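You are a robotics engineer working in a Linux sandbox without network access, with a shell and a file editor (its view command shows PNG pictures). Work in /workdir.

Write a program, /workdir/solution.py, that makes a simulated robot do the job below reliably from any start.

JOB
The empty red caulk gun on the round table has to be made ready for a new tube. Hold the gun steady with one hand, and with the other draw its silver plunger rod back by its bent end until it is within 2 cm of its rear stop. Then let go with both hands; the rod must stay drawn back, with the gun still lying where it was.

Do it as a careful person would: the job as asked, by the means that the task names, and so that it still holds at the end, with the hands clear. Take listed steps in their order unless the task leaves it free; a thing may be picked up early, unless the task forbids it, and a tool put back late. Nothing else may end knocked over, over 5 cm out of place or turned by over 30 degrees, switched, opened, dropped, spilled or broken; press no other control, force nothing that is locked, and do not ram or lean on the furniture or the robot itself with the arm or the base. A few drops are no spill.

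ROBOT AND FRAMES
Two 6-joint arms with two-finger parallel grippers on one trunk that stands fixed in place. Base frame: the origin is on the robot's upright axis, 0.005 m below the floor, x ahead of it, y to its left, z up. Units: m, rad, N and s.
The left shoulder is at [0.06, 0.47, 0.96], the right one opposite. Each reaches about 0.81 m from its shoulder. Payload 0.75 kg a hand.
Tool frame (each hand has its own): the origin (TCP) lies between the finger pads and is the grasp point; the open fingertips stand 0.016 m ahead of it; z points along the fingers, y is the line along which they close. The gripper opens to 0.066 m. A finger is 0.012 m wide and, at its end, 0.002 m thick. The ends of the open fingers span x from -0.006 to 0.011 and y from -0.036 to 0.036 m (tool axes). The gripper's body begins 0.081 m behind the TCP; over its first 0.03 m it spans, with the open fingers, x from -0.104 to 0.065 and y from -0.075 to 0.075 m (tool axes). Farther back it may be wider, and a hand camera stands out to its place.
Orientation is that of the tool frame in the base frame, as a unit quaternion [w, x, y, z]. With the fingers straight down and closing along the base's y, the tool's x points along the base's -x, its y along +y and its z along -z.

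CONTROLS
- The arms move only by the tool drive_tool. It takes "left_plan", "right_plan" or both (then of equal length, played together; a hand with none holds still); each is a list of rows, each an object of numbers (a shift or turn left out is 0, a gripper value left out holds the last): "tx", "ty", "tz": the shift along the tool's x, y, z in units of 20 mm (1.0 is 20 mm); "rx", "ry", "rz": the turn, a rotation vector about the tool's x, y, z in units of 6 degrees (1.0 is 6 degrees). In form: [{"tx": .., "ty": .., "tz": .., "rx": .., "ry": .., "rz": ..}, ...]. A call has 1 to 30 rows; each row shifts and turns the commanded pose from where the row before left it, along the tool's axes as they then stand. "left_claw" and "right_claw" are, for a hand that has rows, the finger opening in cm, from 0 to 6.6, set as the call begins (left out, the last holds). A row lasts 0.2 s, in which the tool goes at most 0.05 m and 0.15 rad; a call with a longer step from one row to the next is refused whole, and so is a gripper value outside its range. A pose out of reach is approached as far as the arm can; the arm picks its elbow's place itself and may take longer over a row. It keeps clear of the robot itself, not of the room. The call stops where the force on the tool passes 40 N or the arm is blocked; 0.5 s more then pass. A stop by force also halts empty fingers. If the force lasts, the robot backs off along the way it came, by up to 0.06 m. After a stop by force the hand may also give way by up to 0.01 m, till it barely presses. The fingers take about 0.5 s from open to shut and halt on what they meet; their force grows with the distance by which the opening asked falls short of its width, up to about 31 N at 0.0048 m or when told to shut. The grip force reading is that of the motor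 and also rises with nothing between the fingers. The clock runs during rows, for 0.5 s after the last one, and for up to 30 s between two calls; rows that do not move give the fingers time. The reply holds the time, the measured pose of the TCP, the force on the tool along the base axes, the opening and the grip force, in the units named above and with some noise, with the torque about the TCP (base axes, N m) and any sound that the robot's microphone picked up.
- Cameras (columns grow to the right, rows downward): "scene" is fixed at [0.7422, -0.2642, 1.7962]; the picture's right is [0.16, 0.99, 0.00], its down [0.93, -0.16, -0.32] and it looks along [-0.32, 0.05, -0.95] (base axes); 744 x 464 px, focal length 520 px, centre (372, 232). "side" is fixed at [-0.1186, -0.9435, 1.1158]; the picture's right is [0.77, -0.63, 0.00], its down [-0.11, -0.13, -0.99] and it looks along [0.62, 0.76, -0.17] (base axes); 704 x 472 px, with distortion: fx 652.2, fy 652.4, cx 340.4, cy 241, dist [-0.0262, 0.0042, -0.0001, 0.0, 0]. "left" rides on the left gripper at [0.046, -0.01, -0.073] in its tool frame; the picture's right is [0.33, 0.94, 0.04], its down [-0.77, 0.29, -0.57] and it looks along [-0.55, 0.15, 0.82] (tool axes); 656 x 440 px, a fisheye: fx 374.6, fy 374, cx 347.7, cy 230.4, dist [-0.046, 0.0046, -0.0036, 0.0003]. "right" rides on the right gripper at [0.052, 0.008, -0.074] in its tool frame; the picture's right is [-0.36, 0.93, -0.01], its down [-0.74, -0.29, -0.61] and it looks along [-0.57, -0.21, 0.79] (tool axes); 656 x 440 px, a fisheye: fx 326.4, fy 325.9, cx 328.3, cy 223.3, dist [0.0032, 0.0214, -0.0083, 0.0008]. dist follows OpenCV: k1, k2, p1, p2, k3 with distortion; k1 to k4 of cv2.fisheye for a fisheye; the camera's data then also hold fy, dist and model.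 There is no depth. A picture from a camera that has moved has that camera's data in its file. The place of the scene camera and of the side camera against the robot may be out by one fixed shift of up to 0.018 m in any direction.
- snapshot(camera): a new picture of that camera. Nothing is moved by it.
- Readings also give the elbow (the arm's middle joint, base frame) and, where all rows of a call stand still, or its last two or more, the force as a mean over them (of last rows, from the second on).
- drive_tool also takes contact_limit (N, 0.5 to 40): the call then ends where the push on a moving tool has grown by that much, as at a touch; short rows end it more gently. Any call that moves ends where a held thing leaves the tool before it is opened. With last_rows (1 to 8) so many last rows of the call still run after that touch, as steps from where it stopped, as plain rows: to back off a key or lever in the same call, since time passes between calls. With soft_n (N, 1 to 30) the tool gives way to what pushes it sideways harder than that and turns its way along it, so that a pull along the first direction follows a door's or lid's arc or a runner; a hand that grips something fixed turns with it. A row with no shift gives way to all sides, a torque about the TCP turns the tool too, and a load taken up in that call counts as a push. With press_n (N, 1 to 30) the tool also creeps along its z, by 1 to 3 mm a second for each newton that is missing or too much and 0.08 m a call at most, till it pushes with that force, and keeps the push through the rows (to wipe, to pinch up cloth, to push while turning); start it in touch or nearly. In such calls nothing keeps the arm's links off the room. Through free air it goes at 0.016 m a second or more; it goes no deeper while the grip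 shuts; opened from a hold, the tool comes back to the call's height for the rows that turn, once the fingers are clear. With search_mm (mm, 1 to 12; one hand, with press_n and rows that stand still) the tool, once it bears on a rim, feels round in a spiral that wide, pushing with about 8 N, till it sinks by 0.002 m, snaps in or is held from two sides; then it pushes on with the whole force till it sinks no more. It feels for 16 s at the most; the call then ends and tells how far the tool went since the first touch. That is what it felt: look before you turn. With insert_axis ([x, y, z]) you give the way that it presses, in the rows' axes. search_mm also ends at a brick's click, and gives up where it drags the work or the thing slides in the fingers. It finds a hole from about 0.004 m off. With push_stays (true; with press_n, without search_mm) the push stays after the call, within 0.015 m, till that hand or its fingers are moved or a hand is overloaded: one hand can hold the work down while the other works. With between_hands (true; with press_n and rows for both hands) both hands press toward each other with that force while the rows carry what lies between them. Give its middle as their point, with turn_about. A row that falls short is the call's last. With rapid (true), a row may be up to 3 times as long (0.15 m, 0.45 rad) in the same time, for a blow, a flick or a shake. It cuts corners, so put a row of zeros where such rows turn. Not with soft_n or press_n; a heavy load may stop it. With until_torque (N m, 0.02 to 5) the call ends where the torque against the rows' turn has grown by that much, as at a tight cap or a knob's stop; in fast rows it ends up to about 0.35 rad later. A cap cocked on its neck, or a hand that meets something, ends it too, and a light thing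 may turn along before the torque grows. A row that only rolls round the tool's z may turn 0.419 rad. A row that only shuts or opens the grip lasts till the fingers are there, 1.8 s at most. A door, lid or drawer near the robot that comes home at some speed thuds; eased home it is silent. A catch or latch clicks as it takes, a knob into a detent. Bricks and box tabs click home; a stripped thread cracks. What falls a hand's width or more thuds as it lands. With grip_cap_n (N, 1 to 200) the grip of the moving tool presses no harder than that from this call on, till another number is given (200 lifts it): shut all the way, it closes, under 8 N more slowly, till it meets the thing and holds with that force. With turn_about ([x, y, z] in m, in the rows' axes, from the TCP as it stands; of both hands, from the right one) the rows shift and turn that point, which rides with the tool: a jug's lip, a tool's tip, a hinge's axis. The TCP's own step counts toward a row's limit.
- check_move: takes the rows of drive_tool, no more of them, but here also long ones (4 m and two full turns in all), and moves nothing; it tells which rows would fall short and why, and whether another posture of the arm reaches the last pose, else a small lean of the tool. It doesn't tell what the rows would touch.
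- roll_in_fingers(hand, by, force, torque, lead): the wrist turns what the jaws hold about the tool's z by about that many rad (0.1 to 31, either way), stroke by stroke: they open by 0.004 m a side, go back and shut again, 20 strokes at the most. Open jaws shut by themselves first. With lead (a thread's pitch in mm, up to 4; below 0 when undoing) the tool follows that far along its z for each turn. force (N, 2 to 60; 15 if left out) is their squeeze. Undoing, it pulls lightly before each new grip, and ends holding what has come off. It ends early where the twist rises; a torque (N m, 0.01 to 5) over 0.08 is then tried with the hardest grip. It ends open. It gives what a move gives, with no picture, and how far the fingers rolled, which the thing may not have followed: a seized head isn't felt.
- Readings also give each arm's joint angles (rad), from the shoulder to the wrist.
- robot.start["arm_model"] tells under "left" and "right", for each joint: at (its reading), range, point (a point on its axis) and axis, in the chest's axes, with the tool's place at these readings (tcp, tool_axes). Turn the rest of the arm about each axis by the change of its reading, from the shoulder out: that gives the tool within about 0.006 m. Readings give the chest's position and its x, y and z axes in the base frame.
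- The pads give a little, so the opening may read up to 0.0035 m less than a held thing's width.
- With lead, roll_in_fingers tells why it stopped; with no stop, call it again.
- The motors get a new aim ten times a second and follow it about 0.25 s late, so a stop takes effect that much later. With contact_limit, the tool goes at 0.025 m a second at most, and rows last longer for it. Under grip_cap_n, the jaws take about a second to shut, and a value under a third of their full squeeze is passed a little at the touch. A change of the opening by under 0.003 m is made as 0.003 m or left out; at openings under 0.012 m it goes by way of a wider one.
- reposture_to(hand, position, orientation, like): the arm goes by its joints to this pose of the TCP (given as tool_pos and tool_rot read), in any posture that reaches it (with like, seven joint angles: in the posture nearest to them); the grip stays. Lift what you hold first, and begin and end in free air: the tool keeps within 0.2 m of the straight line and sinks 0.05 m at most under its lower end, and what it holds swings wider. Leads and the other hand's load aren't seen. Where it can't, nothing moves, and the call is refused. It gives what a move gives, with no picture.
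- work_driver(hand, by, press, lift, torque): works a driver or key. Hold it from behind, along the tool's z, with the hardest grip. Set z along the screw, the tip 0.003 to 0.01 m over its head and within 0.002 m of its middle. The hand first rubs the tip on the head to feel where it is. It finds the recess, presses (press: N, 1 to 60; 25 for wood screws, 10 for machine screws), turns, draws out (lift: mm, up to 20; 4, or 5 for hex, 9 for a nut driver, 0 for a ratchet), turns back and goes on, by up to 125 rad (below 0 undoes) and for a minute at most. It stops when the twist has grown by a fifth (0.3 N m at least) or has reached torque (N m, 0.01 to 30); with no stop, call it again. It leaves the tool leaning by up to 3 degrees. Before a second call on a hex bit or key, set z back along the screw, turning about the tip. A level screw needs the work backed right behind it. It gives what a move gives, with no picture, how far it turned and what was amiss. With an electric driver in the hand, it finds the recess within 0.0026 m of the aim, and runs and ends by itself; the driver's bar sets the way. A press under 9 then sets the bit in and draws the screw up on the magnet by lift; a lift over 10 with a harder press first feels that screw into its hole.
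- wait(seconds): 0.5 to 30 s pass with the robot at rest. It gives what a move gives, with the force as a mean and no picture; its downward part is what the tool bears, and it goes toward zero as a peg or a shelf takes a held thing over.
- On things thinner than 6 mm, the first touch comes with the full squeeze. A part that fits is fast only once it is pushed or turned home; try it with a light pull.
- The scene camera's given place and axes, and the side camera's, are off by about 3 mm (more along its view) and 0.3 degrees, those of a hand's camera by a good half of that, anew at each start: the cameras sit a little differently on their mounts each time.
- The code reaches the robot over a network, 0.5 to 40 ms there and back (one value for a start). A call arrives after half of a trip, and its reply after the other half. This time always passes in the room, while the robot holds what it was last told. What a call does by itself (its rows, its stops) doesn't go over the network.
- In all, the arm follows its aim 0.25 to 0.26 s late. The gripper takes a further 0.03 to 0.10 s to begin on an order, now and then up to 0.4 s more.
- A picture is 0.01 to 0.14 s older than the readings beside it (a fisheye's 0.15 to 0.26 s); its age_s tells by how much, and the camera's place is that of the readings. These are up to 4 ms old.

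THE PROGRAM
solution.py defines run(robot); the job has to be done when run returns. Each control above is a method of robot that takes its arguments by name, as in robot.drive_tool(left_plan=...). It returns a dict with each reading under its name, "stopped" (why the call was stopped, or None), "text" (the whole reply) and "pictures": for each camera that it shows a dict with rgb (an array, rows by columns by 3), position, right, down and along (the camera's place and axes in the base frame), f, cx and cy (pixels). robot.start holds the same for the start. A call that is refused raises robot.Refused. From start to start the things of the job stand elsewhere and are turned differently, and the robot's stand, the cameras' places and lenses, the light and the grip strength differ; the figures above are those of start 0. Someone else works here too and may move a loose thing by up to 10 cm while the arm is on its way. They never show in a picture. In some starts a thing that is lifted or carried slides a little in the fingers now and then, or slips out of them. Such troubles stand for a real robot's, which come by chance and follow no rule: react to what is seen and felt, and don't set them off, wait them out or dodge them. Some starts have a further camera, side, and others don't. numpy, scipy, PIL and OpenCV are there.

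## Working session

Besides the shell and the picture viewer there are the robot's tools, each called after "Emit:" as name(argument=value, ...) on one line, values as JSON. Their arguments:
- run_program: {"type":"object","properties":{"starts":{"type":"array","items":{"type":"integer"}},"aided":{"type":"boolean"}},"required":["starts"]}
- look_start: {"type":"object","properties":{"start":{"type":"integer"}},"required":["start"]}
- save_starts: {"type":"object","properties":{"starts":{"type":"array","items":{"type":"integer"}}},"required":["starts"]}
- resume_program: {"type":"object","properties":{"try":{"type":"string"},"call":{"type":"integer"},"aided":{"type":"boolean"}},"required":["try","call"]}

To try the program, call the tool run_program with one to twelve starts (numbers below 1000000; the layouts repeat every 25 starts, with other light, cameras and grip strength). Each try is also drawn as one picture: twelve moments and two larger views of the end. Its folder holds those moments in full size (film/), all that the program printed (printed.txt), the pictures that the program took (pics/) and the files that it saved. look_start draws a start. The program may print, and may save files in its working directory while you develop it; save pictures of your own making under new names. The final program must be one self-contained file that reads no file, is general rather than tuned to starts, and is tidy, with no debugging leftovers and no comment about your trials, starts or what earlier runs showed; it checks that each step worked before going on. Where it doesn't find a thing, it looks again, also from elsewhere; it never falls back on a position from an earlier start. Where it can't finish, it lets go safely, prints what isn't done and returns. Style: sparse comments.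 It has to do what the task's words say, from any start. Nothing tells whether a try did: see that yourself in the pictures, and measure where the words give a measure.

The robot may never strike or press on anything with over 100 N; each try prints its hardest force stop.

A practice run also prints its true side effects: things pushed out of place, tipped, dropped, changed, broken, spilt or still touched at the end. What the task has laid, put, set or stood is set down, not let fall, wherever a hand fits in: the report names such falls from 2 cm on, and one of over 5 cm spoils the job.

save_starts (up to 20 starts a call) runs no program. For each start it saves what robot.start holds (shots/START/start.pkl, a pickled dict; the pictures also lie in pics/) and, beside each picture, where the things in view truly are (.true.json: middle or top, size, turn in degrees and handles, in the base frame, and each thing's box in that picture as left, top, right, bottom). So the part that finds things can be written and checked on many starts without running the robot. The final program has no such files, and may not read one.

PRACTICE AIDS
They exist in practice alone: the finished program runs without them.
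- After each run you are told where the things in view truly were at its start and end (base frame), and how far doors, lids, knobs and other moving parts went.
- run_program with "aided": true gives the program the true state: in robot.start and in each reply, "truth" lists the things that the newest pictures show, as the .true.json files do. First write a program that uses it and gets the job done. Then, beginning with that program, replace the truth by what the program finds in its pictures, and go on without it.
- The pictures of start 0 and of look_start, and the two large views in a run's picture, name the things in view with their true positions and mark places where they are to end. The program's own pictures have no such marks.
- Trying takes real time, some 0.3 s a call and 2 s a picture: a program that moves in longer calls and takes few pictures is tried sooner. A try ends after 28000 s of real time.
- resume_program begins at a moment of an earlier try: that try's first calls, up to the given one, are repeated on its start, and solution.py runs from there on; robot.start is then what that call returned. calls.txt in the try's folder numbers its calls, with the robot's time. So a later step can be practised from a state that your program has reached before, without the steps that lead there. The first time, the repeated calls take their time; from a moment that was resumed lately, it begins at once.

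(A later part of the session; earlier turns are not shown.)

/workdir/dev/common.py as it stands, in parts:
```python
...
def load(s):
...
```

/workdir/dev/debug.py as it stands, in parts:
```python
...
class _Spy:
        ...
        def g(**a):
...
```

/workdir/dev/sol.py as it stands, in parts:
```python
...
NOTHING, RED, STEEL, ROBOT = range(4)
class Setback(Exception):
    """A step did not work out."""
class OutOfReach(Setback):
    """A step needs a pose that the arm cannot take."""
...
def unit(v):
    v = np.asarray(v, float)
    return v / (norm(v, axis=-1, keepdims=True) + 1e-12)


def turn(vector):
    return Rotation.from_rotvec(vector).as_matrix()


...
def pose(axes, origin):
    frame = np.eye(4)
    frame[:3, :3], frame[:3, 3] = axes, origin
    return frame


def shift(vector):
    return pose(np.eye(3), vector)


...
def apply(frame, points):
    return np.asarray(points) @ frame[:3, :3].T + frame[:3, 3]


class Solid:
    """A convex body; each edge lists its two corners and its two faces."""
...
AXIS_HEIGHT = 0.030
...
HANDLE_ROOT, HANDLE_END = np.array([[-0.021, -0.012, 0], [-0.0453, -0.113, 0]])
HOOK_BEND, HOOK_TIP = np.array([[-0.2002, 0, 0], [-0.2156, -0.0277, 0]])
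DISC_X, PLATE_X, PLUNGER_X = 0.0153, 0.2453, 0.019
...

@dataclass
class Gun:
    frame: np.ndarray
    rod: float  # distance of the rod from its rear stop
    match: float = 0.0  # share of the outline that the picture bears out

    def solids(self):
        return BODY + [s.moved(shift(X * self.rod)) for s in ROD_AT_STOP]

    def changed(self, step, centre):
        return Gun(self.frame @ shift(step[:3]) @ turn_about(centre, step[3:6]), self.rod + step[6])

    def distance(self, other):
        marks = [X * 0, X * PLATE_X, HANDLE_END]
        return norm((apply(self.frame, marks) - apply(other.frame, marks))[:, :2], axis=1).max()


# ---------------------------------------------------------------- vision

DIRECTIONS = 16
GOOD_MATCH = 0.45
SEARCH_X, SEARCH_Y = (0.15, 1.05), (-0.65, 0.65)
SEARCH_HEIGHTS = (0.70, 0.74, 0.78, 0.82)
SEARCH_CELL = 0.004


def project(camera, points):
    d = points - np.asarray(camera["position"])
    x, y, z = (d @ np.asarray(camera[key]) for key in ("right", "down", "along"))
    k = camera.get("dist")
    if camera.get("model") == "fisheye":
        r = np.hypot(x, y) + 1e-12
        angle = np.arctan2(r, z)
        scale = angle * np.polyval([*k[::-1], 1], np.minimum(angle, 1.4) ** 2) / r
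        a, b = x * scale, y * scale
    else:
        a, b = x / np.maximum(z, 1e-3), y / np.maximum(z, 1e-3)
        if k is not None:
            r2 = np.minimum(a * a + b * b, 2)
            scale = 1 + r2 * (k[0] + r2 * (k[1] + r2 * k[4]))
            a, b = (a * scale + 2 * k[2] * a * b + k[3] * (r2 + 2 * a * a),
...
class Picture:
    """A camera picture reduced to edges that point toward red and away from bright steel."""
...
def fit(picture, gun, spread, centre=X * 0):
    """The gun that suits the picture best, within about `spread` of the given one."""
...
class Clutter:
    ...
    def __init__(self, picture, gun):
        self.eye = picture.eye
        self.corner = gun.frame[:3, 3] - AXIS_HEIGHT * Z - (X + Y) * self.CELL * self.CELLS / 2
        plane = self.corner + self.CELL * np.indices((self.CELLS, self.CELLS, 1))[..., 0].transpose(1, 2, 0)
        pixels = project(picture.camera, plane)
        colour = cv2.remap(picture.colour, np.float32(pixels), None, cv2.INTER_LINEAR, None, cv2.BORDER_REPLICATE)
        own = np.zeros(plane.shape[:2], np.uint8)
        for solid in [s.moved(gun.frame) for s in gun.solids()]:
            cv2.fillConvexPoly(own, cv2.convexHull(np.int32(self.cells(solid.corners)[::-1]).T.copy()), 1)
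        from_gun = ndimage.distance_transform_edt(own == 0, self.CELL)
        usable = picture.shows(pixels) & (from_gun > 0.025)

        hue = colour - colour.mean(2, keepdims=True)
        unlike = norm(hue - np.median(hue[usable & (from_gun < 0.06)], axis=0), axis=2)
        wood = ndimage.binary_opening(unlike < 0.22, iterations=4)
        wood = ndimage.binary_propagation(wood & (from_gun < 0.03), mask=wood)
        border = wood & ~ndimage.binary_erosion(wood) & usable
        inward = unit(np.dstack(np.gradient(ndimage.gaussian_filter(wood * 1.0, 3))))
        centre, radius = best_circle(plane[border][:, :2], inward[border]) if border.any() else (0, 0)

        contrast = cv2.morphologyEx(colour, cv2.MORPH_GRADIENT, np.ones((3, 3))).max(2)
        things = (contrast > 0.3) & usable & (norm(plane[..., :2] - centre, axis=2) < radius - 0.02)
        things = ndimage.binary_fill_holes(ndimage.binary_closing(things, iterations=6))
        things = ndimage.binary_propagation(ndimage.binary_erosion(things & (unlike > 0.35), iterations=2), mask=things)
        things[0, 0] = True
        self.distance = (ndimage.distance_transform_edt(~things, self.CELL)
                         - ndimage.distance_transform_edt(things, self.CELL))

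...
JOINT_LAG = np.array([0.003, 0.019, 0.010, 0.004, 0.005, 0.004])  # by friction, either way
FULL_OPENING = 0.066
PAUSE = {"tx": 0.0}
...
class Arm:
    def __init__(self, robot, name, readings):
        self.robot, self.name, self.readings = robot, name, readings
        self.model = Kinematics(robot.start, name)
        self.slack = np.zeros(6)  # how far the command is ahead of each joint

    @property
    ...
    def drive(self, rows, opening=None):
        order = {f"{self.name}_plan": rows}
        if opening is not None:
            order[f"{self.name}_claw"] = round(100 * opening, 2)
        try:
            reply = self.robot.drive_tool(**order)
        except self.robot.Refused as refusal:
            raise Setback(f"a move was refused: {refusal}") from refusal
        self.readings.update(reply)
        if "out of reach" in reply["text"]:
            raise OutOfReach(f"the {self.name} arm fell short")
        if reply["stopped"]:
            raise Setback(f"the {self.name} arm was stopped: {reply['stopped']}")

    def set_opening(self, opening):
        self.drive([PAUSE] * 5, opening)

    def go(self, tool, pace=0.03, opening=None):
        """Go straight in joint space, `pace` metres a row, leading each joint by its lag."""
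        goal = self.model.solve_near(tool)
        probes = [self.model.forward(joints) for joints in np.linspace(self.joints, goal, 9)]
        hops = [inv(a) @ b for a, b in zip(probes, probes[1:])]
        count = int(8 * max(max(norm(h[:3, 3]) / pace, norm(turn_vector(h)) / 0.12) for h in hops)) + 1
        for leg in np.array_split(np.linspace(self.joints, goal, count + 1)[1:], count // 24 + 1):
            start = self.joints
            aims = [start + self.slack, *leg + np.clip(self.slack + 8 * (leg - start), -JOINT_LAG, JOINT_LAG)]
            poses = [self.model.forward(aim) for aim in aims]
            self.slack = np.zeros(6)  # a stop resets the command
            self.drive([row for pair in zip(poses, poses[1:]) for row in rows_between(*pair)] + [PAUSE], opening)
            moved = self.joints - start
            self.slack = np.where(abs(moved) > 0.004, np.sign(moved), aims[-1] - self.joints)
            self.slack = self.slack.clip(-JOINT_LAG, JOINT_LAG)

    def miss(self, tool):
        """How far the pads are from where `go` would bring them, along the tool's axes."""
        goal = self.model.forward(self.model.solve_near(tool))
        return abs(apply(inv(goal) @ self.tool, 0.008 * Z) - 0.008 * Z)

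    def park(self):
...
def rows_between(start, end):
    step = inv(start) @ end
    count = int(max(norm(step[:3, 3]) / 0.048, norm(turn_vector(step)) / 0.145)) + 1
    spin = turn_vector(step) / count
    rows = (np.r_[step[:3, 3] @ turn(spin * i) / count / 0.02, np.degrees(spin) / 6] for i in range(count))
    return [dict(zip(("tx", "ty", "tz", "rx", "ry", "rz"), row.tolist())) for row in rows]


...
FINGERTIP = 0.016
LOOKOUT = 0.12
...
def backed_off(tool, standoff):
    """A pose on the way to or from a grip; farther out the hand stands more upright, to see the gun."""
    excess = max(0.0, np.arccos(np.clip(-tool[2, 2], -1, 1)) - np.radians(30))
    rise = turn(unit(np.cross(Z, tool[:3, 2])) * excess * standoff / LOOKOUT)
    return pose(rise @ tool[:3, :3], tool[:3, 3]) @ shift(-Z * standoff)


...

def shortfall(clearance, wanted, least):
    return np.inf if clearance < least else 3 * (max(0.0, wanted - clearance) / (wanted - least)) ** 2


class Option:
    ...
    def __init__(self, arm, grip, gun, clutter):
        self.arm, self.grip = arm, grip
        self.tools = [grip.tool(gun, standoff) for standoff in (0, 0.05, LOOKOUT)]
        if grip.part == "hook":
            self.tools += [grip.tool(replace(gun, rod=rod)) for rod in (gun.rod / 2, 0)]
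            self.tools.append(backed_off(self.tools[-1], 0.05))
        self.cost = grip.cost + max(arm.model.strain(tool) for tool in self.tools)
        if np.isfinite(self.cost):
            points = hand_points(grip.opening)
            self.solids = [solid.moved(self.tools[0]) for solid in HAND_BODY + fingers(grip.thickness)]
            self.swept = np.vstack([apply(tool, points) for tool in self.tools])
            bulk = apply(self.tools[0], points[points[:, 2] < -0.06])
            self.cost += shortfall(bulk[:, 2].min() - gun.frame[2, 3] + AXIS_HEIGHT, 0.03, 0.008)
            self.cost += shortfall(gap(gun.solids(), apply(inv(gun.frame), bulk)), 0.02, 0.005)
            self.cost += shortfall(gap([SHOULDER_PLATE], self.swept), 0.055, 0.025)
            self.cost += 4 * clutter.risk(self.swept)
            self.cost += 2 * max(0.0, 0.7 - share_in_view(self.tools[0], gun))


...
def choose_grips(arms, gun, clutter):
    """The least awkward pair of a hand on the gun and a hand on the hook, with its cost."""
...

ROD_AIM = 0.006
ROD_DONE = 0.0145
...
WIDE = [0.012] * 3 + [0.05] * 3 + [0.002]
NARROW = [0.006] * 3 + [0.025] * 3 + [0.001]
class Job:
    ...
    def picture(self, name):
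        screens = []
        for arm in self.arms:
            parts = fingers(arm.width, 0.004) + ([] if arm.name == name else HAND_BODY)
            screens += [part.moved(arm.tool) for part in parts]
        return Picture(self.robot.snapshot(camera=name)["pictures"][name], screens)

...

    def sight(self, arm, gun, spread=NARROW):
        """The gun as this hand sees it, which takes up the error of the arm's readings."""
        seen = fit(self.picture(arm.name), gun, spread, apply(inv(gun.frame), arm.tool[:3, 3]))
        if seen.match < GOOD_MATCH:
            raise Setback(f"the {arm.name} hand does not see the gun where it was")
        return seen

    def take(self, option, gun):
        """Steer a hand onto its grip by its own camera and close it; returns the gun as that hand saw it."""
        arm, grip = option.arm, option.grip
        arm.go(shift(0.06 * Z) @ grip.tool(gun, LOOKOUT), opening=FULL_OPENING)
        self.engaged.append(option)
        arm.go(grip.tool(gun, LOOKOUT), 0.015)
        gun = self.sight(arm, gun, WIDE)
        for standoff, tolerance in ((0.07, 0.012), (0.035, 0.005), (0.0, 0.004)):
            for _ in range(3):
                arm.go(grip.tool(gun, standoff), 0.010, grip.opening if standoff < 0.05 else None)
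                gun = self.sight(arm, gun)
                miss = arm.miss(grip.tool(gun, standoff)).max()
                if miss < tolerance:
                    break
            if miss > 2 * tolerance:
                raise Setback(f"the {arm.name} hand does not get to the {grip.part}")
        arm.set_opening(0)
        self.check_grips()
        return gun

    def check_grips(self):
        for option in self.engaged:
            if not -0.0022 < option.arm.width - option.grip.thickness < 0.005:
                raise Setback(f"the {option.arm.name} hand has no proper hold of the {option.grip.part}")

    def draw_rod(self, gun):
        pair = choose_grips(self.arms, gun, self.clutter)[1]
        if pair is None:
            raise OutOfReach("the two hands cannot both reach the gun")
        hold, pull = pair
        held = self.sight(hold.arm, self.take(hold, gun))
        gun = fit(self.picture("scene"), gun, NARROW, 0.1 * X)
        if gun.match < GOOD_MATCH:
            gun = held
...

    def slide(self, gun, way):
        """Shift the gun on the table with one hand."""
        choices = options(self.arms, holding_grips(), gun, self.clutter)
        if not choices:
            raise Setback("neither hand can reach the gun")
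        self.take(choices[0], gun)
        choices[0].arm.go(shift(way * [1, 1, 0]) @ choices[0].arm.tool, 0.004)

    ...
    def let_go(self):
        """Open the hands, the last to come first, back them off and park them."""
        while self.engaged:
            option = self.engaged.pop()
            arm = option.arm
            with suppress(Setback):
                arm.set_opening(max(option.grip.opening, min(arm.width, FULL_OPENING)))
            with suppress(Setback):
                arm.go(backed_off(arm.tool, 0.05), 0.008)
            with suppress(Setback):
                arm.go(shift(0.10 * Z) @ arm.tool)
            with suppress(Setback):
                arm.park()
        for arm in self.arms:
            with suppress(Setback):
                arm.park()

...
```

View /tmp/a.jpg

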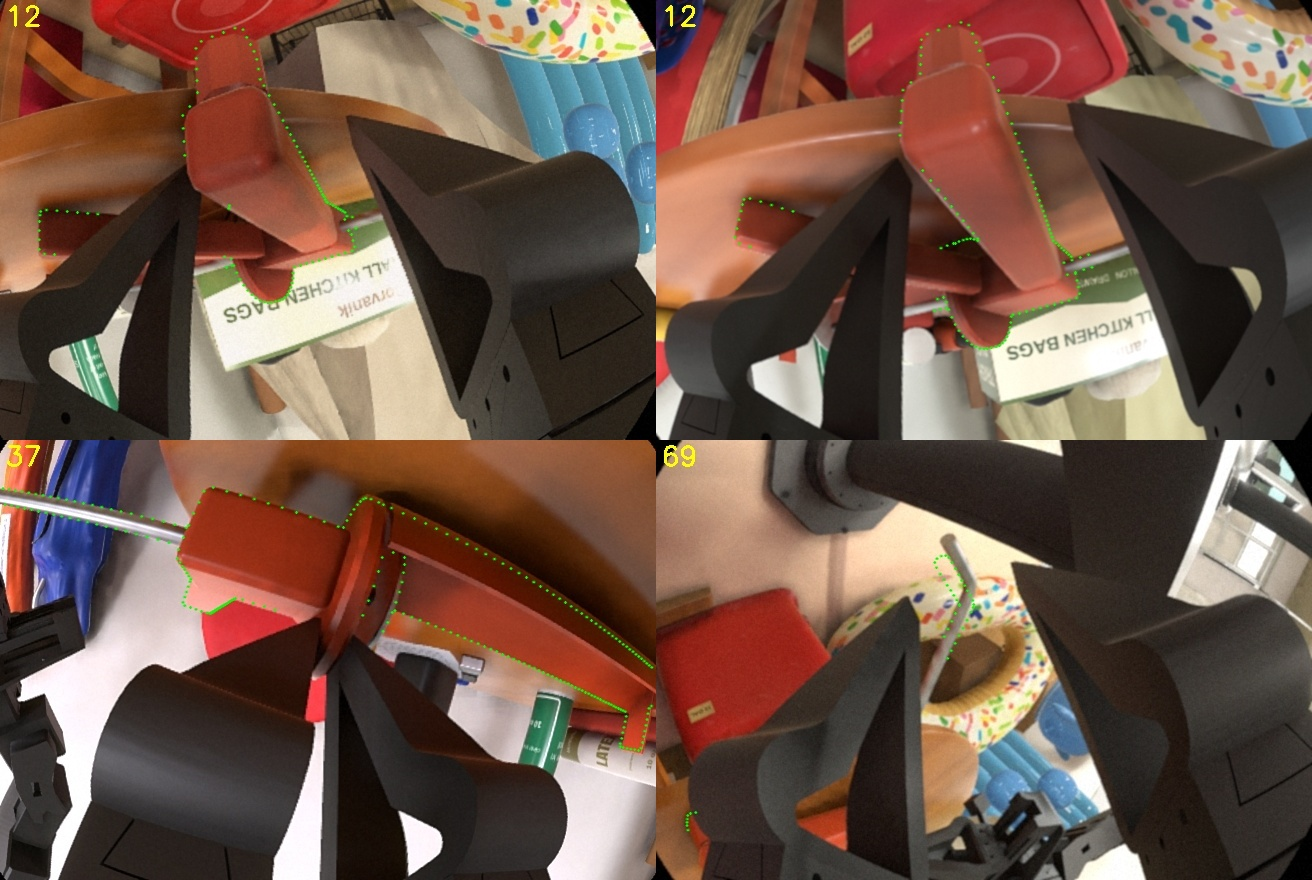

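```bash
cd /workdir/dev; python3 - <<'E'
s=open('src/1_geometry.py').read()
s=s.replace('''    def distance(self, other):''','''    def table_height(self):
        return apply(self.frame, [(PLATE_X, y, -AXIS_HEIGHT) for y in (-0.028, 0.028)])[:, 2].min()

    def distance(self, other):''')
open('src/1_geometry.py','w').write(s)

s=open('src/2_vision.py').read()
s=s.replace("gun.frame[:3, 3] - AXIS_HEIGHT * Z - (X + Y) * self.CELL * self.CELLS / 2","np.r_[gun.frame[:2, 3] - self.CELL * self.CELLS / 2, gun.table_height()]")
open('src/2_vision.py','w').write(s)

s=open('src/3_arms.py').read()
s=s.replace("        self.slack = np.zeros(6)  # how far the command is ahead of each joint\n","        self.aim = self.joints  # the commanded joint angles\n")
a=s.index("            start = self.joints\n            aims");b=s.index("    def miss(")
s=s[:a]+'''            start = self.joints
            lead = (self.aim - start).clip(-JOINT_LAG, JOINT_LAG)
            aims = leg + (lead + 8 * (leg - start)).clip(-JOINT_LAG, JOINT_LAG)
            poses = [self.model.forward(aim) for aim in (self.aim, *aims)]
            self.drive([row for pair in zip(poses, poses[1:]) for row in rows_between(*pair)] + [PAUSE], opening)
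            moved = self.joints - start
            ran = (abs(moved) > 0.025) & (moved * (leg[-1] - start) > 0.5 * moved ** 2)
            self.aim = np.where(ran, self.joints + np.sign(moved) * JOINT_LAG, aims[-1])

'''+s[b:]
s=s.replace('''        if "out of reach" in reply["text"]:
            raise OutOfReach(f"the {self.name} arm fell short")
        if reply["stopped"]:
''','''        if "out of reach" in reply["text"]:
            self.aim = self.joints
            raise OutOfReach(f"the {self.name} arm fell short")
        if reply["stopped"]:
            self.aim = self.joints
''')
s=s.replace('''        """How far the pads are from where `go` would bring them, along the tool's axes."""''','''        """How far the pads are from where `go` would bring them."""''')
s=s.replace("0.008 * Z) - 0.008 * Z)\n","0.008 * Z) - 0.008 * Z).max()\n")
open('src/3_arms.py','w').write(s)

s=open('src/4_grips.py').read()
a=s.index("@dataclass");b=s.index("def shortfall")
s=s[:a]+'''@dataclass
class Part:
    name: str
    thickness: float
    opening: float  # of the fingers on their way in
    play: float  # by which they open to let go


HANDLE = Part("handle", 0.0184, 0.048, 0.016)
PLATE = Part("front plate", 0.0034, 0.036, 0.016)
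DISC = Part("rear disc", 0.005, 0.030, 0.007)  # more play would push the plunger forward again
HOOK = Part("bent end", 0.0058, 0.032, 0.018)


@dataclass
class Grip:
    part: Part
    frame: np.ndarray  # the tool in the gun's frame, with the rod at its stop
    cost: float

    def tool(self, gun, standoff=0.0):
        """The tool's pose on its way in; farther out it stands more upright, to see the gun."""
        frame = gun.frame @ shift(X * gun.rod * (self.part is HOOK)) @ self.frame
        excess = max(0.0, np.arccos(np.clip(-frame[2, 2], -1, 1)) - np.radians(30))
        rise = turn(unit(np.cross(Z, frame[:3, 2])) * excess * standoff / LOOKOUT)
        return pose(rise @ frame[:3, :3], frame[:3, 3]) @ shift(-Z * standoff)


def lifted(tool):
    """The tool raised along its pads, clear of what lay between them."""
    return shift(0.04 * unit(Z - tool[:3, 1] * tool[2, 1])) @ tool


def pinches(part, tip, approach, across, cost):
    return [Grip(part, pose(np.stack([np.cross(y, approach), y, approach], 1), tip - FINGERTIP * approach), cost)
            for y in (across, -across)]


def holding_grips():
    on_handle = HANDLE_ROOT + 0.62 * (HANDLE_END - HANDLE_ROOT)
    across = unit(np.cross(Z, HANDLE_END - HANDLE_ROOT))
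    for lean in np.radians(np.arange(-64, 65, 4)):
        cost = 0.6 * lean ** 2
        for depth, extra in ((0.009, 0.0), (0.004, 0.3)):
            yield from pinches(HANDLE, on_handle - depth * Z, turn(across * lean) @ -Z, across, cost + extra)
        approach = turn(X * lean) @ -Z
        for side in (-1, 1):
            if approach[1] * side < 0.1:
                tip = np.array([PLATE_X, 0.018 * side + 0.010 * approach[1], 0.001])
                yield from pinches(PLATE, tip, approach, X, cost + 0.3)
        for depth, extra in ((0.008, 1.5), (0.0, 2.2), (-0.004, 3.5)):
            tip = np.array([DISC_X, depth * approach[1], 0.0145 + 0.005 * abs(approach[1])])
            yield from pinches(DISC, tip, approach, X, cost + extra)


def hook_grips():
    along = unit(HOOK_TIP - HOOK_BEND)
    for roll, lean in itertools.product(np.radians(np.arange(-40, 41, 10)), np.radians(np.arange(-60, 61, 6))):
        spin = turn(along * roll)
        across = spin @ np.cross(Z, along)
        approach = turn(across * lean) @ spin @ -Z
        tip = HOOK_BEND + 0.016 * along + 0.012 * approach
        yield from pinches(HOOK, tip, approach, across, 1.5 * roll ** 2 + 1.5 * lean ** 2)


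'''+s[b:]
s=s.replace('grip.part == "hook"','grip.part is HOOK').replace("backed_off(self.tools[-1], 0.05)","lifted(self.tools[-1])").replace("grip.opening","grip.part.opening").replace("grip.thickness","grip.part.thickness")
s=s.replace("""            self.cost += shortfall(bulk[:, 2].min() - gun.frame[2, 3] + AXIS_HEIGHT, 0.03, 0.008)
""","""            self.cost += shortfall(bulk[:, 2].min() - gun.table_height(), 0.03, 0.008)
            self.cost += shortfall(apply(self.tools[0], points)[:, 2].min() - gun.table_height(), 0.014, 0.002)
""")
open('src/4_grips.py','w').write(s)

s=open('src/5_job.py').read()
s=s.replace("ROD_AIM = 0.006","ROD_AIM = 0.003").replace("0.0145","0.0165")
a=s.index("    def sight(");b=s.index("    def slide(")
s=s[:a]+'''    def sight(self, arm, gun, spread=NARROW):
        """The gun as this hand sees it, which takes up the error of the arm's readings."""
        seen = fit(self.picture(arm.name), gun, spread, apply(inv(gun.frame), arm.tool[:3, 3]))
        if seen.match < GOOD_MATCH:
            raise Setback(f"the {arm.name} hand does not see the gun where it was")
        return seen

    def take(self, option, gun):
        """Steer a hand onto its grip by its own camera and close it; returns the gun as that hand saw it."""
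        arm, grip = option.arm, option.grip
        arm.go(shift(0.06 * Z) @ grip.tool(gun, LOOKOUT), opening=FULL_OPENING)
        self.engaged.append(option)
        arm.go(grip.tool(gun, LOOKOUT), 0.015)
        gun = self.sight(arm, gun, WIDE)
        for standoff, tolerance in ((0.075, 0.015), (0.045, 0.008), (0.022, 0.005), (0.0, 0.005)):
            for _ in range(3):
                arm.go(grip.tool(gun, standoff), 0.008, grip.part.opening if standoff < 0.04 else None)
                with suppress(*[Setback] * (grip.part is HOOK and standoff < 0.05)):
                    gun = self.sight(arm, gun)
                miss = arm.miss(grip.tool(gun, standoff))
                if miss < tolerance:
                    break
            if miss > 1.6 * tolerance:
                raise Setback(f"the {arm.name} hand does not get to the {grip.part.name}")
        arm.set_opening(0)
        self.check_grips()
        return gun

    def check_grips(self):
        for option in self.engaged:
            arm, part = option.arm, option.grip.part
            if not max(part.thickness - 0.004, 0.0012) < arm.width < part.thickness + 0.005:
                raise Setback(f"the {arm.name} hand has no proper hold of the {part.name}")

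    def draw_rod(self, gun):
        pair = choose_grips(self.arms, gun, self.clutter)[1]
        if pair is None:
            raise OutOfReach("the two hands cannot both reach the gun")
        hold, pull = pair
        held = self.sight(hold.arm, self.take(hold, gun))
        gun = fit(self.picture("scene"), gun, NARROW, 0.1 * X)
        if gun.match < GOOD_MATCH:
            gun = held
        seen = self.take(pull, gun)
        start, forward = pull.arm.tool, unit(gun.frame[:3, 0] * [1, 1, 0])
        rod = seen.rod + (start - pull.grip.tool(seen))[:3, 3] @ start[:3, 1] / (forward @ start[:3, 1])
        for left in np.linspace(rod, ROD_AIM, int(rod / 0.032) + 2)[1:]:
            pull.arm.go(shift(forward * (left - rod)) @ start, 0.005)
            self.check_grips()
            if self.sight(hold.arm, replace(held, rod=left)).distance(held) > 0.02:
                raise Setback("the gun moves along with the rod")

'''+s[b:]
s=s.replace("arm.set_opening(max(option.grip.opening, min(arm.width, FULL_OPENING)))","arm.set_opening(np.clip(arm.width + option.grip.part.play, 0.0125, FULL_OPENING))")
s=s.replace("arm.go(backed_off(arm.tool, 0.05), 0.008)","arm.go(lifted(arm.tool), 0.006)").replace("0.10 * Z) @ arm.tool","0.11 * Z) @ arm.tool")
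open('src/5_job.py','w').write(s)
E
sed -i 's/= round(100 \* opening, 2)/= round(100 * float(opening), 2)/' src/3_arms.py
sh build.sh
cat > t10.py <<'E'
from common import *
from sol import *
import sys
rng=np.random.default_rng(1)
F=sorted(glob.glob('/workdir/runs/008_*/fit0[0-3]*.pkl'));R=[]
for f in rng.permutation(F)[:110]:
    d=pickle.load(open(f,'rb'))
    if d['prior'] is None or d['camera']['position'][2]>1.2: continue
    p=Picture(d['camera'],[Solid(c,ROBOT) for c in d['screens']]);g=Gun(*d['out'])
    for k in range(2):
        a=rng.uniform(0,7);L=rng.uniform(.02,.1)
        q=Gun(shift(L*np.array([np.cos(a),np.sin(a),0]))@g.frame,g.rod)
        o=fit(p,q,d['spread'],d['centre'])
        R.append((g.match,o.match,o.distance(g),d['spread'][0]))
R=np.array(R);w=R[:,2]>.015
print('true',np.percentile(R[:,0],[0,5,25,50]).round(2),'recovered',(~w).mean())
for sp in(.006,.012):print(sp,'wrong',np.percentile(R[w&(R[:,3]==sp),1],[50,75,90,95,100]).round(2))
E
python3 t10.py
```

```text
true [0.51 0.54 0.64 0.72] recovered 0.1793478260869565
0.006 wrong [0.2  0.28 0.37 0.45 0.6 ]
0.012 wrong [0.28 0.53 0.62 0.63 0.64]
```

Emit:
run_program(starts=[51,54,56,59,60,68,69,71,72,73], aided=true)

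```text
start 51: the program crashed; ended at 0 s after 0 calls; force stops 0; side effects: none; picture: runs/009_start51/film.png
truly, at the start (base frame, m): red caulk gun middle [0.526, -0.086, 0.759], turned -35.0 degrees; red caulk gun rod middle [0.507, -0.021, 0.759], slid to 0.12 (shut 0.0, open 0.16); red caulk gun trigger middle [0.447, -0.064, 0.759], turned to -0.0 degrees (shut 0.0, open 24.0); rag bundle middle [0.666, 0.168, 0.813]; tape measure middle [0.6, -0.347, 0.747], turned -50.0 degrees; rag box middle [0.677, 0.12, 0.795], turned -90.0 degrees; trash bag roll middle [0.682, 0.07, 0.808], turned -90.0 degrees; lid middle [0.744, -0.347, 0.953], turned -12.0 degrees; chuck key middle [0.703, -0.261, 0.737], turned 150.0 degrees; motor oil bottle middle [0.744, -0.347, 0.845], turned -12.0 degrees
truly, at the end (base frame, m): red caulk gun middle [0.526, -0.086, 0.759], turned -35.0 degrees; red caulk gun rod middle [0.507, -0.021, 0.759], slid to 0.12 (shut 0.0, open 0.16); red caulk gun trigger middle [0.447, -0.064, 0.759], turned to -0.0 degrees (shut 0.0, open 24.0); rag bundle middle [0.666, 0.168, 0.813]; tape measure middle [0.6, -0.347, 0.747], turned -50.0 degrees; rag box middle [0.677, 0.12, 0.795], turned -90.0 degrees; trash bag roll middle [0.682, 0.07, 0.808], turned -90.0 degrees; lid middle [0.744, -0.347, 0.953], turned -12.0 degrees; chuck key middle [0.703, -0.261, 0.737], turned 150.0 degrees; motor oil bottle middle [0.744, -0.347, 0.845], turned -12.0 degrees
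truly, parts that move: red caulk gun rod slides from 0 (shut) to 160 (open) mm: 120 at the start, 120 to 120 on the way, 120 at the end; red caulk gun trigger turns from 0 (shut) to 24 (open) degrees: -0 at the start, -0 to -0 on the way, -0 at the end
Traceback (most recent call last):
  File "solution.py", line 976, in run
    try: _run(_Spy(robot))
         ~~~~^^^^^^^^^^^^^
  File "solution.py", line 899, in run
    Job(robot).work()
    ~~~~~~~~~~~~~~~^^
  File "solution.py", line 878, in work
    self.let_go()
    ~~~~~~~~~~~^^
  File "solution.py", line 873, in let_go
    arm.park()
    ~~~~~~~~^^
  File "solution.py", line 614, in park
    self.go(pose(np.diag([-1.0, 1.0, -1.0]), place), opening=FULL_OPENING)
    ~~~~~~~^^^^^^^^^^^^^^^^^^^^^^^^^^^^^^^^^^^^^^^^^^^^^^^^^^^^^^^^^^^^^^^
  File "solution.py", line 908, in _mv
    _S['mv'] = dict(target=self.model.solve_near(tool), start=self.joints, slack=self.slack)
                                                                                 ^^^^^^^^^^
AttributeError: 'Arm' object has no attribute 'slack'

start 54: the program crashed; ended at 0 s after 0 calls; force stops 0; side effects: none; picture: runs/009_start54/film.png
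truly, at the start (base frame, m): red caulk gun middle [0.511, 0.012, 0.757], turned -35.0 degrees; red caulk gun rod middle [0.492, 0.076, 0.763], slid to 0.12 (shut 0.0, open 0.16); red caulk gun trigger middle [0.433, 0.034, 0.75], turned to -0.0 degrees (shut 0.0, open 24.0); rag bundle middle [0.64, 0.261, 0.817]; trash bag roll middle [0.676, 0.168, 0.812], turned -78.0 degrees; rag box middle [0.661, 0.217, 0.799], turned -78.0 degrees
truly, at the end (base frame, m): red caulk gun middle [0.511, 0.012, 0.757], turned -35.0 degrees; red caulk gun rod middle [0.492, 0.076, 0.763], slid to 0.12 (shut 0.0, open 0.16); red caulk gun trigger middle [0.433, 0.034, 0.75], turned to -0.0 degrees (shut 0.0, open 24.0); rag bundle middle [0.64, 0.261, 0.817]; trash bag roll middle [0.676, 0.168, 0.812], turned -78.0 degrees; rag box middle [0.661, 0.217, 0.799], turned -78.0 degrees
truly, parts that move: red caulk gun rod slides from 0 (shut) to 160 (open) mm: 120 at the start, 120 to 120 on the way, 120 at the end; red caulk gun trigger turns from 0 (shut) to 24 (open) degrees: -0 at the start, -0 to -0 on the way, -0 at the end
Traceback (most recent call last):
  File "solution.py", line 976, in run
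    try: _run(_Spy(robot))
         ~~~~^^^^^^^^^^^^^
  File "solution.py", line 899, in run
    Job(robot).work()
    ~~~~~~~~~~~~~~~^^
  File "solution.py", line 878, in work
    self.let_go()
    ~~~~~~~~~~~^^
  File "solution.py", line 873, in let_go
    arm.park()
    ~~~~~~~~^^
  File "solution.py", line 614, in park
    self.go(pose(np.diag([-1.0, 1.0, -1.0]), place), opening=FULL_OPENING)
    ~~~~~~~^^^^^^^^^^^^^^^^^^^^^^^^^^^^^^^^^^^^^^^^^^^^^^^^^^^^^^^^^^^^^^^
  File "solution.py", line 908, in _mv
    _S['mv'] = dict(target=self.model.solve_near(tool), start=self.joints, slack=self.slack)
                                                                                 ^^^^^^^^^^
AttributeError: 'Arm' object has no attribute 'slack'

start 56: the program crashed; ended at 0 s after 0 calls; force stops 0; side effects: none; picture: runs/009_start56/film.png
truly, at the start (base frame, m): red caulk gun middle [0.506, -0.156, 0.744], turned -49.0 degrees; red caulk gun rod middle [0.503, -0.089, 0.751], slid to 0.12 (shut 0.0, open 0.16); red caulk gun trigger middle [0.436, -0.115, 0.738], turned to -0.0 degrees (shut 0.0, open 24.0); rag bundle middle [0.688, 0.124, 0.804]; rag box middle [0.7, 0.077, 0.783], turned -88.0 degrees; trash bag roll middle [0.706, 0.029, 0.796], turned -87.0 degrees; tape measure middle [0.643, -0.393, 0.739], turned -48.0 degrees; lid middle [0.787, -0.388, 0.942], turned -10.0 degrees; chuck key middle [0.743, -0.303, 0.729], turned 152.0 degrees
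truly, at the end (base frame, m): red caulk gun middle [0.506, -0.156, 0.744], turned -49.0 degrees; red caulk gun rod middle [0.503, -0.089, 0.751], slid to 0.12 (shut 0.0, open 0.16); red caulk gun trigger middle [0.436, -0.115, 0.738], turned to -0.0 degrees (shut 0.0, open 24.0); rag bundle middle [0.688, 0.124, 0.804]; rag box middle [0.7, 0.077, 0.783], turned -88.0 degrees; trash bag roll middle [0.706, 0.029, 0.796], turned -87.0 degrees; tape measure middle [0.643, -0.393, 0.739], turned -48.0 degrees; lid middle [0.787, -0.388, 0.942], turned -10.0 degrees; chuck key middle [0.743, -0.303, 0.729], turned 152.0 degrees
truly, parts that move: red caulk gun rod slides from 0 (shut) to 160 (open) mm: 120 at the start, 120 to 120 on the way, 120 at the end; red caulk gun trigger turns from 0 (shut) to 24 (open) degrees: -0 at the start, -0 to -0 on the way, -0 at the end
Traceback (most recent call last):
  File "solution.py", line 976, in run
    try: _run(_Spy(robot))
         ~~~~^^^^^^^^^^^^^
  File "solution.py", line 899, in run
    Job(robot).work()
    ~~~~~~~~~~~~~~~^^
  File "solution.py", line 878, in work
    self.let_go()
    ~~~~~~~~~~~^^
  File "solution.py", line 873, in let_go
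    arm.park()
    ~~~~~~~~^^
  File "solution.py", line 614, in park
    self.go(pose(np.diag([-1.0, 1.0, -1.0]), place), opening=FULL_OPENING)
    ~~~~~~~^^^^^^^^^^^^^^^^^^^^^^^^^^^^^^^^^^^^^^^^^^^^^^^^^^^^^^^^^^^^^^^
  File "solution.py", line 908, in _mv
    _S['mv'] = dict(target=self.model.solve_near(tool), start=self.joints, slack=self.slack)
                                                                                 ^^^^^^^^^^
AttributeError: 'Arm' object has no attribute 'slack'

start 59: the program crashed; ended at 0 s after 0 calls; force stops 0; side effects: none; picture: runs/009_start59/film.png
truly, at the start (base frame, m): red caulk gun middle [0.52, -0.188, 0.765], turned 26.0 degrees; red caulk gun rod middle [0.454, -0.174, 0.765], slid to 0.12 (shut 0.0, open 0.16); red caulk gun trigger middle [0.462, -0.247, 0.765], turned to -0.0 degrees (shut 0.0, open 24.0); tape measure middle [0.581, -0.371, 0.752], turned -49.0 degrees; lid middle [0.725, -0.37, 0.941], turned -11.0 degrees; trash bag roll middle [0.657, 0.049, 0.81], turned -89.0 degrees; motor oil bottle middle [0.725, -0.37, 0.842], turned -11.0 degrees; rag bundle middle [0.642, 0.145, 0.818]; rag box middle [0.652, 0.097, 0.798], turned -89.0 degrees; chuck key middle [0.683, -0.284, 0.743], turned 151.0 degrees; service leaflet middle [0.709, -0.39, 0.735], its own corners [[0.642, -0.288, 0.735], [0.591, -0.418, 0.735], [0.777, -0.492, 0.735], [0.828, -0.361, 0.735]], 100% lying open
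truly, at the end (base frame, m): red caulk gun middle [0.52, -0.188, 0.765], turned 26.0 degrees; red caulk gun rod middle [0.454, -0.174, 0.765], slid to 0.12 (shut 0.0, open 0.16); red caulk gun trigger middle [0.462, -0.247, 0.765], turned to -0.0 degrees (shut 0.0, open 24.0); tape measure middle [0.581, -0.371, 0.752], turned -49.0 degrees; lid middle [0.725, -0.37, 0.941], turned -11.0 degrees; trash bag roll middle [0.657, 0.049, 0.81], turned -89.0 degrees; motor oil bottle middle [0.725, -0.37, 0.842], turned -11.0 degrees; rag bundle middle [0.642, 0.145, 0.818]; rag box middle [0.652, 0.097, 0.798], turned -89.0 degrees; chuck key middle [0.683, -0.284, 0.743], turned 151.0 degrees; service leaflet middle [0.709, -0.39, 0.735], its own corners [[0.642, -0.288, 0.735], [0.591, -0.418, 0.735], [0.777, -0.492, 0.735], [0.828, -0.361, 0.735]], 100% lying open
truly, parts that move: red caulk gun rod slides from 0 (shut) to 160 (open) mm: 120 at the start, 120 to 120 on the way, 120 at the end; red caulk gun trigger turns from 0 (shut) to 24 (open) degrees: -0 at the start, -0 to -0 on the way, -0 at the end
Traceback (most recent call last):
  File "solution.py", line 976, in run
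    try: _run(_Spy(robot))
         ~~~~^^^^^^^^^^^^^
  File "solution.py", line 899, in run
    Job(robot).work()
    ~~~~~~~~~~~~~~~^^
  File "solution.py", line 878, in work
    self.let_go()
    ~~~~~~~~~~~^^
  File "solution.py", line 873, in let_go
    arm.park()
    ~~~~~~~~^^
  File "solution.py", line 614, in park
    self.go(pose(np.diag([-1.0, 1.0, -1.0]), place), opening=FULL_OPENING)
    ~~~~~~~^^^^^^^^^^^^^^^^^^^^^^^^^^^^^^^^^^^^^^^^^^^^^^^^^^^^^^^^^^^^^^^
  File "solution.py", line 908, in _mv
    _S['mv'] = dict(target=self.model.solve_near(tool), start=self.joints, slack=self.slack)
                                                                                 ^^^^^^^^^^
AttributeError: 'Arm' object has no attribute 'slack'

start 60: the program crashed; ended at 0 s after 0 calls; force stops 0; side effects: none; picture: runs/009_start60/film.png
truly, at the start (base frame, m): red caulk gun middle [0.565, -0.091, 0.758], turned 39.0 degrees; red caulk gun rod middle [0.498, -0.092, 0.758], slid to 0.12 (shut 0.0, open 0.16); red caulk gun trigger middle [0.523, -0.161, 0.758], turned to -0.0 degrees (shut 0.0, open 24.0); tape measure middle [0.658, -0.265, 0.746], turned -41.0 degrees; lid middle [0.8, -0.242, 0.944], turned -3.0 degrees
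truly, at the end (base frame, m): red caulk gun middle [0.565, -0.091, 0.758], turned 39.0 degrees; red caulk gun rod middle [0.498, -0.092, 0.758], slid to 0.12 (shut 0.0, open 0.16); red caulk gun trigger middle [0.523, -0.161, 0.758], turned to -0.0 degrees (shut 0.0, open 24.0); tape measure middle [0.658, -0.265, 0.746], turned -41.0 degrees; lid middle [0.8, -0.242, 0.944], turned -3.0 degrees
truly, parts that move: red caulk gun rod slides from 0 (shut) to 160 (open) mm: 120 at the start, 120 to 120 on the way, 120 at the end; red caulk gun trigger turns from 0 (shut) to 24 (open) degrees: -0 at the start, -0 to -0 on the way, -0 at the end
Traceback (most recent call last):
  File "solution.py", line 976, in run
    try: _run(_Spy(robot))
         ~~~~^^^^^^^^^^^^^
  File "solution.py", line 899, in run
    Job(robot).work()
    ~~~~~~~~~~~~~~~^^
  File "solution.py", line 878, in work
    self.let_go()
    ~~~~~~~~~~~^^
  File "solution.py", line 873, in let_go
    arm.park()
    ~~~~~~~~^^
  File "solution.py", line 614, in park
    self.go(pose(np.diag([-1.0, 1.0, -1.0]), place), opening=FULL_OPENING)
    ~~~~~~~^^^^^^^^^^^^^^^^^^^^^^^^^^^^^^^^^^^^^^^^^^^^^^^^^^^^^^^^^^^^^^^
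  File "solution.py", line 908, in _mv
    _S['mv'] = dict(target=self.model.solve_near(tool), start=self.joints, slack=self.slack)
                                                                                 ^^^^^^^^^^
AttributeError: 'Arm' object has no attribute 'slack'

start 68: the program crashed; ended at 0 s after 0 calls; force stops 0; side effects: none; picture: runs/009_start68/film.png
truly, at the start (base frame, m): red caulk gun middle [0.534, -0.022, 0.757], turned -44.0 degrees; red caulk gun rod middle [0.526, 0.045, 0.757], slid to 0.12 (shut 0.0, open 0.16); rag bundle middle [0.611, 0.265, 0.811]; red caulk gun trigger middle [0.46, 0.013, 0.757], turned to -0.0 degrees (shut 0.0, open 24.0); trash bag roll middle [0.646, 0.172, 0.806], turned -79.0 degrees; rag box middle [0.631, 0.22, 0.792], turned -79.0 degrees; tape measure middle [0.648, -0.253, 0.745], turned -39.0 degrees
truly, at the end (base frame, m): red caulk gun middle [0.534, -0.022, 0.757], turned -44.0 degrees; red caulk gun rod middle [0.526, 0.045, 0.757], slid to 0.12 (shut 0.0, open 0.16); rag bundle middle [0.611, 0.265, 0.811]; red caulk gun trigger middle [0.46, 0.013, 0.757], turned to -0.0 degrees (shut 0.0, open 24.0); trash bag roll middle [0.646, 0.172, 0.806], turned -79.0 degrees; rag box middle [0.631, 0.22, 0.792], turned -79.0 degrees; tape measure middle [0.648, -0.253, 0.745], turned -39.0 degrees
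truly, parts that move: red caulk gun rod slides from 0 (shut) to 160 (open) mm: 120 at the start, 120 to 120 on the way, 120 at the end; red caulk gun trigger turns from 0 (shut) to 24 (open) degrees: -0 at the start, -0 to -0 on the way, -0 at the end
Traceback (most recent call last):
  File "solution.py", line 976, in run
    try: _run(_Spy(robot))
         ~~~~^^^^^^^^^^^^^
  File "solution.py", line 899, in run
    Job(robot).work()
    ~~~~~~~~~~~~~~~^^
  File "solution.py", line 878, in work
    self.let_go()
    ~~~~~~~~~~~^^
  File "solution.py", line 873, in let_go
    arm.park()
    ~~~~~~~~^^
  File "solution.py", line 614, in park
    self.go(pose(np.diag([-1.0, 1.0, -1.0]), place), opening=FULL_OPENING)
    ~~~~~~~^^^^^^^^^^^^^^^^^^^^^^^^^^^^^^^^^^^^^^^^^^^^^^^^^^^^^^^^^^^^^^^
  File "solution.py", line 908, in _mv
    _S['mv'] = dict(target=self.model.solve_near(tool), start=self.joints, slack=self.slack)
                                                                                 ^^^^^^^^^^
AttributeError: 'Arm' object has no attribute 'slack'

start 69: the program crashed; ended at 0 s after 0 calls; force stops 0; side effects: none; picture: runs/009_start69/film.png
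truly, at the start (base frame, m): red caulk gun middle [0.564, 0.011, 0.767], turned 130.0 degrees; red caulk gun rod middle [0.566, -0.056, 0.767], slid to 0.12 (shut 0.0, open 0.16); red caulk gun trigger middle [0.635, -0.031, 0.767], turned to -0.0 degrees (shut 0.0, open 24.0); trash bag roll middle [0.698, 0.143, 0.817], turned -85.0 degrees; rag bundle middle [0.672, 0.24, 0.82]; tape measure middle [0.655, -0.279, 0.754], turned -45.0 degrees; rag box middle [0.688, 0.193, 0.804], turned -85.0 degrees
truly, at the end (base frame, m): red caulk gun middle [0.564, 0.011, 0.767], turned 130.0 degrees; red caulk gun rod middle [0.566, -0.056, 0.767], slid to 0.12 (shut 0.0, open 0.16); red caulk gun trigger middle [0.635, -0.031, 0.767], turned to -0.0 degrees (shut 0.0, open 24.0); trash bag roll middle [0.698, 0.143, 0.817], turned -85.0 degrees; rag bundle middle [0.672, 0.24, 0.82]; tape measure middle [0.655, -0.279, 0.754], turned -45.0 degrees; rag box middle [0.688, 0.193, 0.804], turned -85.0 degrees
truly, parts that move: red caulk gun rod slides from 0 (shut) to 160 (open) mm: 120 at the start, 120 to 120 on the way, 120 at the end; red caulk gun trigger turns from 0 (shut) to 24 (open) degrees: -0 at the start, -0 to -0 on the way, -0 at the end
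Traceback (most recent call last):
  File "solution.py", line 976, in run
    try: _run(_Spy(robot))
         ~~~~^^^^^^^^^^^^^
  File "solution.py", line 899, in run
    Job(robot).work()
    ~~~~~~~~~~~~~~~^^
  File "solution.py", line 878, in work
    self.let_go()
    ~~~~~~~~~~~^^
  File "solution.py", line 873, in let_go
    arm.park()
    ~~~~~~~~^^
  File "solution.py", line 614, in park
    self.go(pose(np.diag([-1.0, 1.0, -1.0]), place), opening=FULL_OPENING)
    ~~~~~~~^^^^^^^^^^^^^^^^^^^^^^^^^^^^^^^^^^^^^^^^^^^^^^^^^^^^^^^^^^^^^^^
  File "solution.py", line 908, in _mv
    _S['mv'] = dict(target=self.model.solve_near(tool), start=self.joints, slack=self.slack)
                                                                                 ^^^^^^^^^^
AttributeError: 'Arm' object has no attribute 'slack'

start 71: the program crashed; ended at 0 s after 0 calls; force stops 0; side effects: none; picture: runs/009_start71/film.png
truly, at the start (base frame, m): red caulk gun middle [0.58, -0.021, 0.761], turned 72.0 degrees; red caulk gun rod middle [0.524, -0.058, 0.761], slid to 0.12 (shut 0.0, open 0.16); red caulk gun trigger middle [0.582, -0.103, 0.761], turned to -0.0 degrees (shut 0.0, open 24.0); tape measure middle [0.692, -0.195, 0.748], turned -38.0 degrees; lid middle [0.833, -0.167, 0.944], turned 0.0 degrees; motor oil bottle middle [0.833, -0.167, 0.841], turned 0.0 degrees
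truly, at the end (base frame, m): red caulk gun middle [0.58, -0.021, 0.761], turned 72.0 degrees; red caulk gun rod middle [0.524, -0.058, 0.761], slid to 0.12 (shut 0.0, open 0.16); red caulk gun trigger middle [0.582, -0.103, 0.761], turned to -0.0 degrees (shut 0.0, open 24.0); tape measure middle [0.692, -0.195, 0.748], turned -38.0 degrees; lid middle [0.833, -0.167, 0.944], turned 0.0 degrees; motor oil bottle middle [0.833, -0.167, 0.841], turned 0.0 degrees
truly, parts that move: red caulk gun rod slides from 0 (shut) to 160 (open) mm: 120 at the start, 120 to 120 on the way, 120 at the end; red caulk gun trigger turns from 0 (shut) to 24 (open) degrees: -0 at the start, -0 to -0 on the way, -0 at the end
Traceback (most recent call last):
  File "solution.py", line 976, in run
    try: _run(_Spy(robot))
         ~~~~^^^^^^^^^^^^^
  File "solution.py", line 899, in run
    Job(robot).work()
    ~~~~~~~~~~~~~~~^^
  File "solution.py", line 878, in work
    self.let_go()
    ~~~~~~~~~~~^^
  File "solution.py", line 873, in let_go
    arm.park()
    ~~~~~~~~^^
  File "solution.py", line 614, in park
    self.go(pose(np.diag([-1.0, 1.0, -1.0]), place), opening=FULL_OPENING)
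    ~~~~~~~^^^^^^^^^^^^^^^^^^^^^^^^^^^^^^^^^^^^^^^^^^^^^^^^^^^^^^^^^^^^^^^
  File "solution.py", line 908, in _mv
    _S['mv'] = dict(target=self.model.solve_near(tool), start=self.joints, slack=self.slack)
                                                                                 ^^^^^^^^^^
AttributeError: 'Arm' object has no attribute 'slack'

start 72: the program crashed; ended at 0 s after 0 calls; force stops 0; side effects: none; picture: runs/009_start72/film.png
truly, at the start (base frame, m): red caulk gun middle [0.513, -0.142, 0.752], turned 39.0 degrees; red caulk gun rod middle [0.446, -0.143, 0.752], slid to 0.12 (shut 0.0, open 0.16); red caulk gun trigger middle [0.47, -0.212, 0.752], turned to -0.0 degrees (shut 0.0, open 24.0); tape measure middle [0.609, -0.293, 0.742], turned -41.0 degrees; lid middle [0.751, -0.271, 0.93], turned -3.0 degrees; trash bag roll middle [0.623, 0.137, 0.793], turned -81.0 degrees; rag box middle [0.612, 0.18, 0.781], turned -81.0 degrees; rag bundle middle [0.597, 0.227, 0.805]; motor oil bottle middle [0.751, -0.271, 0.83], turned -3.0 degrees; chuck key middle [0.697, -0.192, 0.73], turned 159.0 degrees
truly, at the end (base frame, m): red caulk gun middle [0.513, -0.142, 0.752], turned 39.0 degrees; red caulk gun rod middle [0.446, -0.143, 0.752], slid to 0.12 (shut 0.0, open 0.16); red caulk gun trigger middle [0.47, -0.212, 0.752], turned to -0.0 degrees (shut 0.0, open 24.0); tape measure middle [0.609, -0.293, 0.742], turned -41.0 degrees; lid middle [0.751, -0.271, 0.93], turned -3.0 degrees; trash bag roll middle [0.623, 0.137, 0.793], turned -81.0 degrees; rag box middle [0.612, 0.18, 0.781], turned -81.0 degrees; rag bundle middle [0.597, 0.227, 0.805]; motor oil bottle middle [0.751, -0.271, 0.83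], turned -3.0 degrees; chuck key middle [0.697, -0.192, 0.73], turned 159.0 degrees
truly, parts that move: red caulk gun rod slides from 0 (shut) to 160 (open) mm: 120 at the start, 120 to 120 on the way, 120 at the end; red caulk gun trigger turns from 0 (shut) to 24 (open) degrees: -0 at the start, -0 to -0 on the way, -0 at the end
Traceback (most recent call last):
  File "solution.py", line 976, in run
    try: _run(_Spy(robot))
         ~~~~^^^^^^^^^^^^^
  File "solution.py", line 899, in run
    Job(robot).work()
    ~~~~~~~~~~~~~~~^^
  File "solution.py", line 878, in work
    self.let_go()
    ~~~~~~~~~~~^^
  File "solution.py", line 873, in let_go
    arm.park()
    ~~~~~~~~^^
  File "solution.py", line 614, in park
    self.go(pose(np.diag([-1.0, 1.0, -1.0]), place), opening=FULL_OPENING)
    ~~~~~~~^^^^^^^^^^^^^^^^^^^^^^^^^^^^^^^^^^^^^^^^^^^^^^^^^^^^^^^^^^^^^^^
  File "solution.py", line 908, in _mv
    _S['mv'] = dict(target=self.model.solve_near(tool), start=self.joints, slack=self.slack)
                                                                                 ^^^^^^^^^^
AttributeError: 'Arm' object has no attribute 'slack'

start 73: the program crashed; ended at 0 s after 0 calls; force stops 0; side effects: none; picture: runs/009_start73/film.png
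truly, at the start (base frame, m): red caulk gun middle [0.506, -0.09, 0.759], turned 108.0 degrees; red caulk gun rod middle [0.483, -0.153, 0.759], slid to 0.12 (shut 0.0, open 0.16); tape measure middle [0.604, -0.346, 0.748], turned -49.0 degrees; lid middle [0.748, -0.344, 0.93], turned -11.0 degrees; red caulk gun trigger middle [0.556, -0.155, 0.759], turned to -0.0 degrees (shut 0.0, open 24.0); motor oil bottle middle [0.748, -0.344, 0.833], turned -11.0 degrees; chuck key middle [0.705, -0.259, 0.737], turned 151.0 degrees; service leaflet middle [0.732, -0.364, 0.73], its own corners [[0.664, -0.263, 0.73], [0.614, -0.394, 0.73], [0.801, -0.465, 0.73], [0.851, -0.334, 0.729]], 100% lying open
truly, at the end (base frame, m): red caulk gun middle [0.506, -0.09, 0.759], turned 108.0 degrees; red caulk gun rod middle [0.483, -0.153, 0.759], slid to 0.12 (shut 0.0, open 0.16); tape measure middle [0.604, -0.346, 0.748], turned -49.0 degrees; lid middle [0.748, -0.344, 0.93], turned -11.0 degrees; red caulk gun trigger middle [0.556, -0.155, 0.759], turned to -0.0 degrees (shut 0.0, open 24.0); motor oil bottle middle [0.748, -0.344, 0.833], turned -11.0 degrees; chuck key middle [0.705, -0.259, 0.737], turned 151.0 degrees; service leaflet middle [0.732, -0.364, 0.73], its own corners [[0.664, -0.263, 0.73], [0.614, -0.394, 0.73], [0.801, -0.465, 0.73], [0.851, -0.334, 0.729]], 100% lying open
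truly, parts that move: red caulk gun rod slides from 0 (shut) to 160 (open) mm: 120 at the start, 120 to 120 on the way, 120 at the end; red caulk gun trigger turns from 0 (shut) to 24 (open) degrees: -0 at the start, -0 to -0 on the way, -0 at the end
Traceback (most recent call last):
  File "solution.py", line 976, in run
    try: _run(_Spy(robot))
         ~~~~^^^^^^^^^^^^^
  File "solution.py", line 899, in run
    Job(robot).work()
    ~~~~~~~~~~~~~~~^^
  File "solution.py", line 878, in work
    self.let_go()
    ~~~~~~~~~~~^^
  File "solution.py", line 873, in let_go
    arm.park()
    ~~~~~~~~^^
  File "solution.py", line 614, in park
    self.go(pose(np.diag([-1.0, 1.0, -1.0]), place), opening=FULL_OPENING)
    ~~~~~~~^^^^^^^^^^^^^^^^^^^^^^^^^^^^^^^^^^^^^^^^^^^^^^^^^^^^^^^^^^^^^^^
  File "solution.py", line 908, in _mv
    _S['mv'] = dict(target=self.model.solve_near(tool), start=self.joints, slack=self.slack)
                                                                                 ^^^^^^^^^^
AttributeError: 'Arm' object has no attribute 'slack'
```

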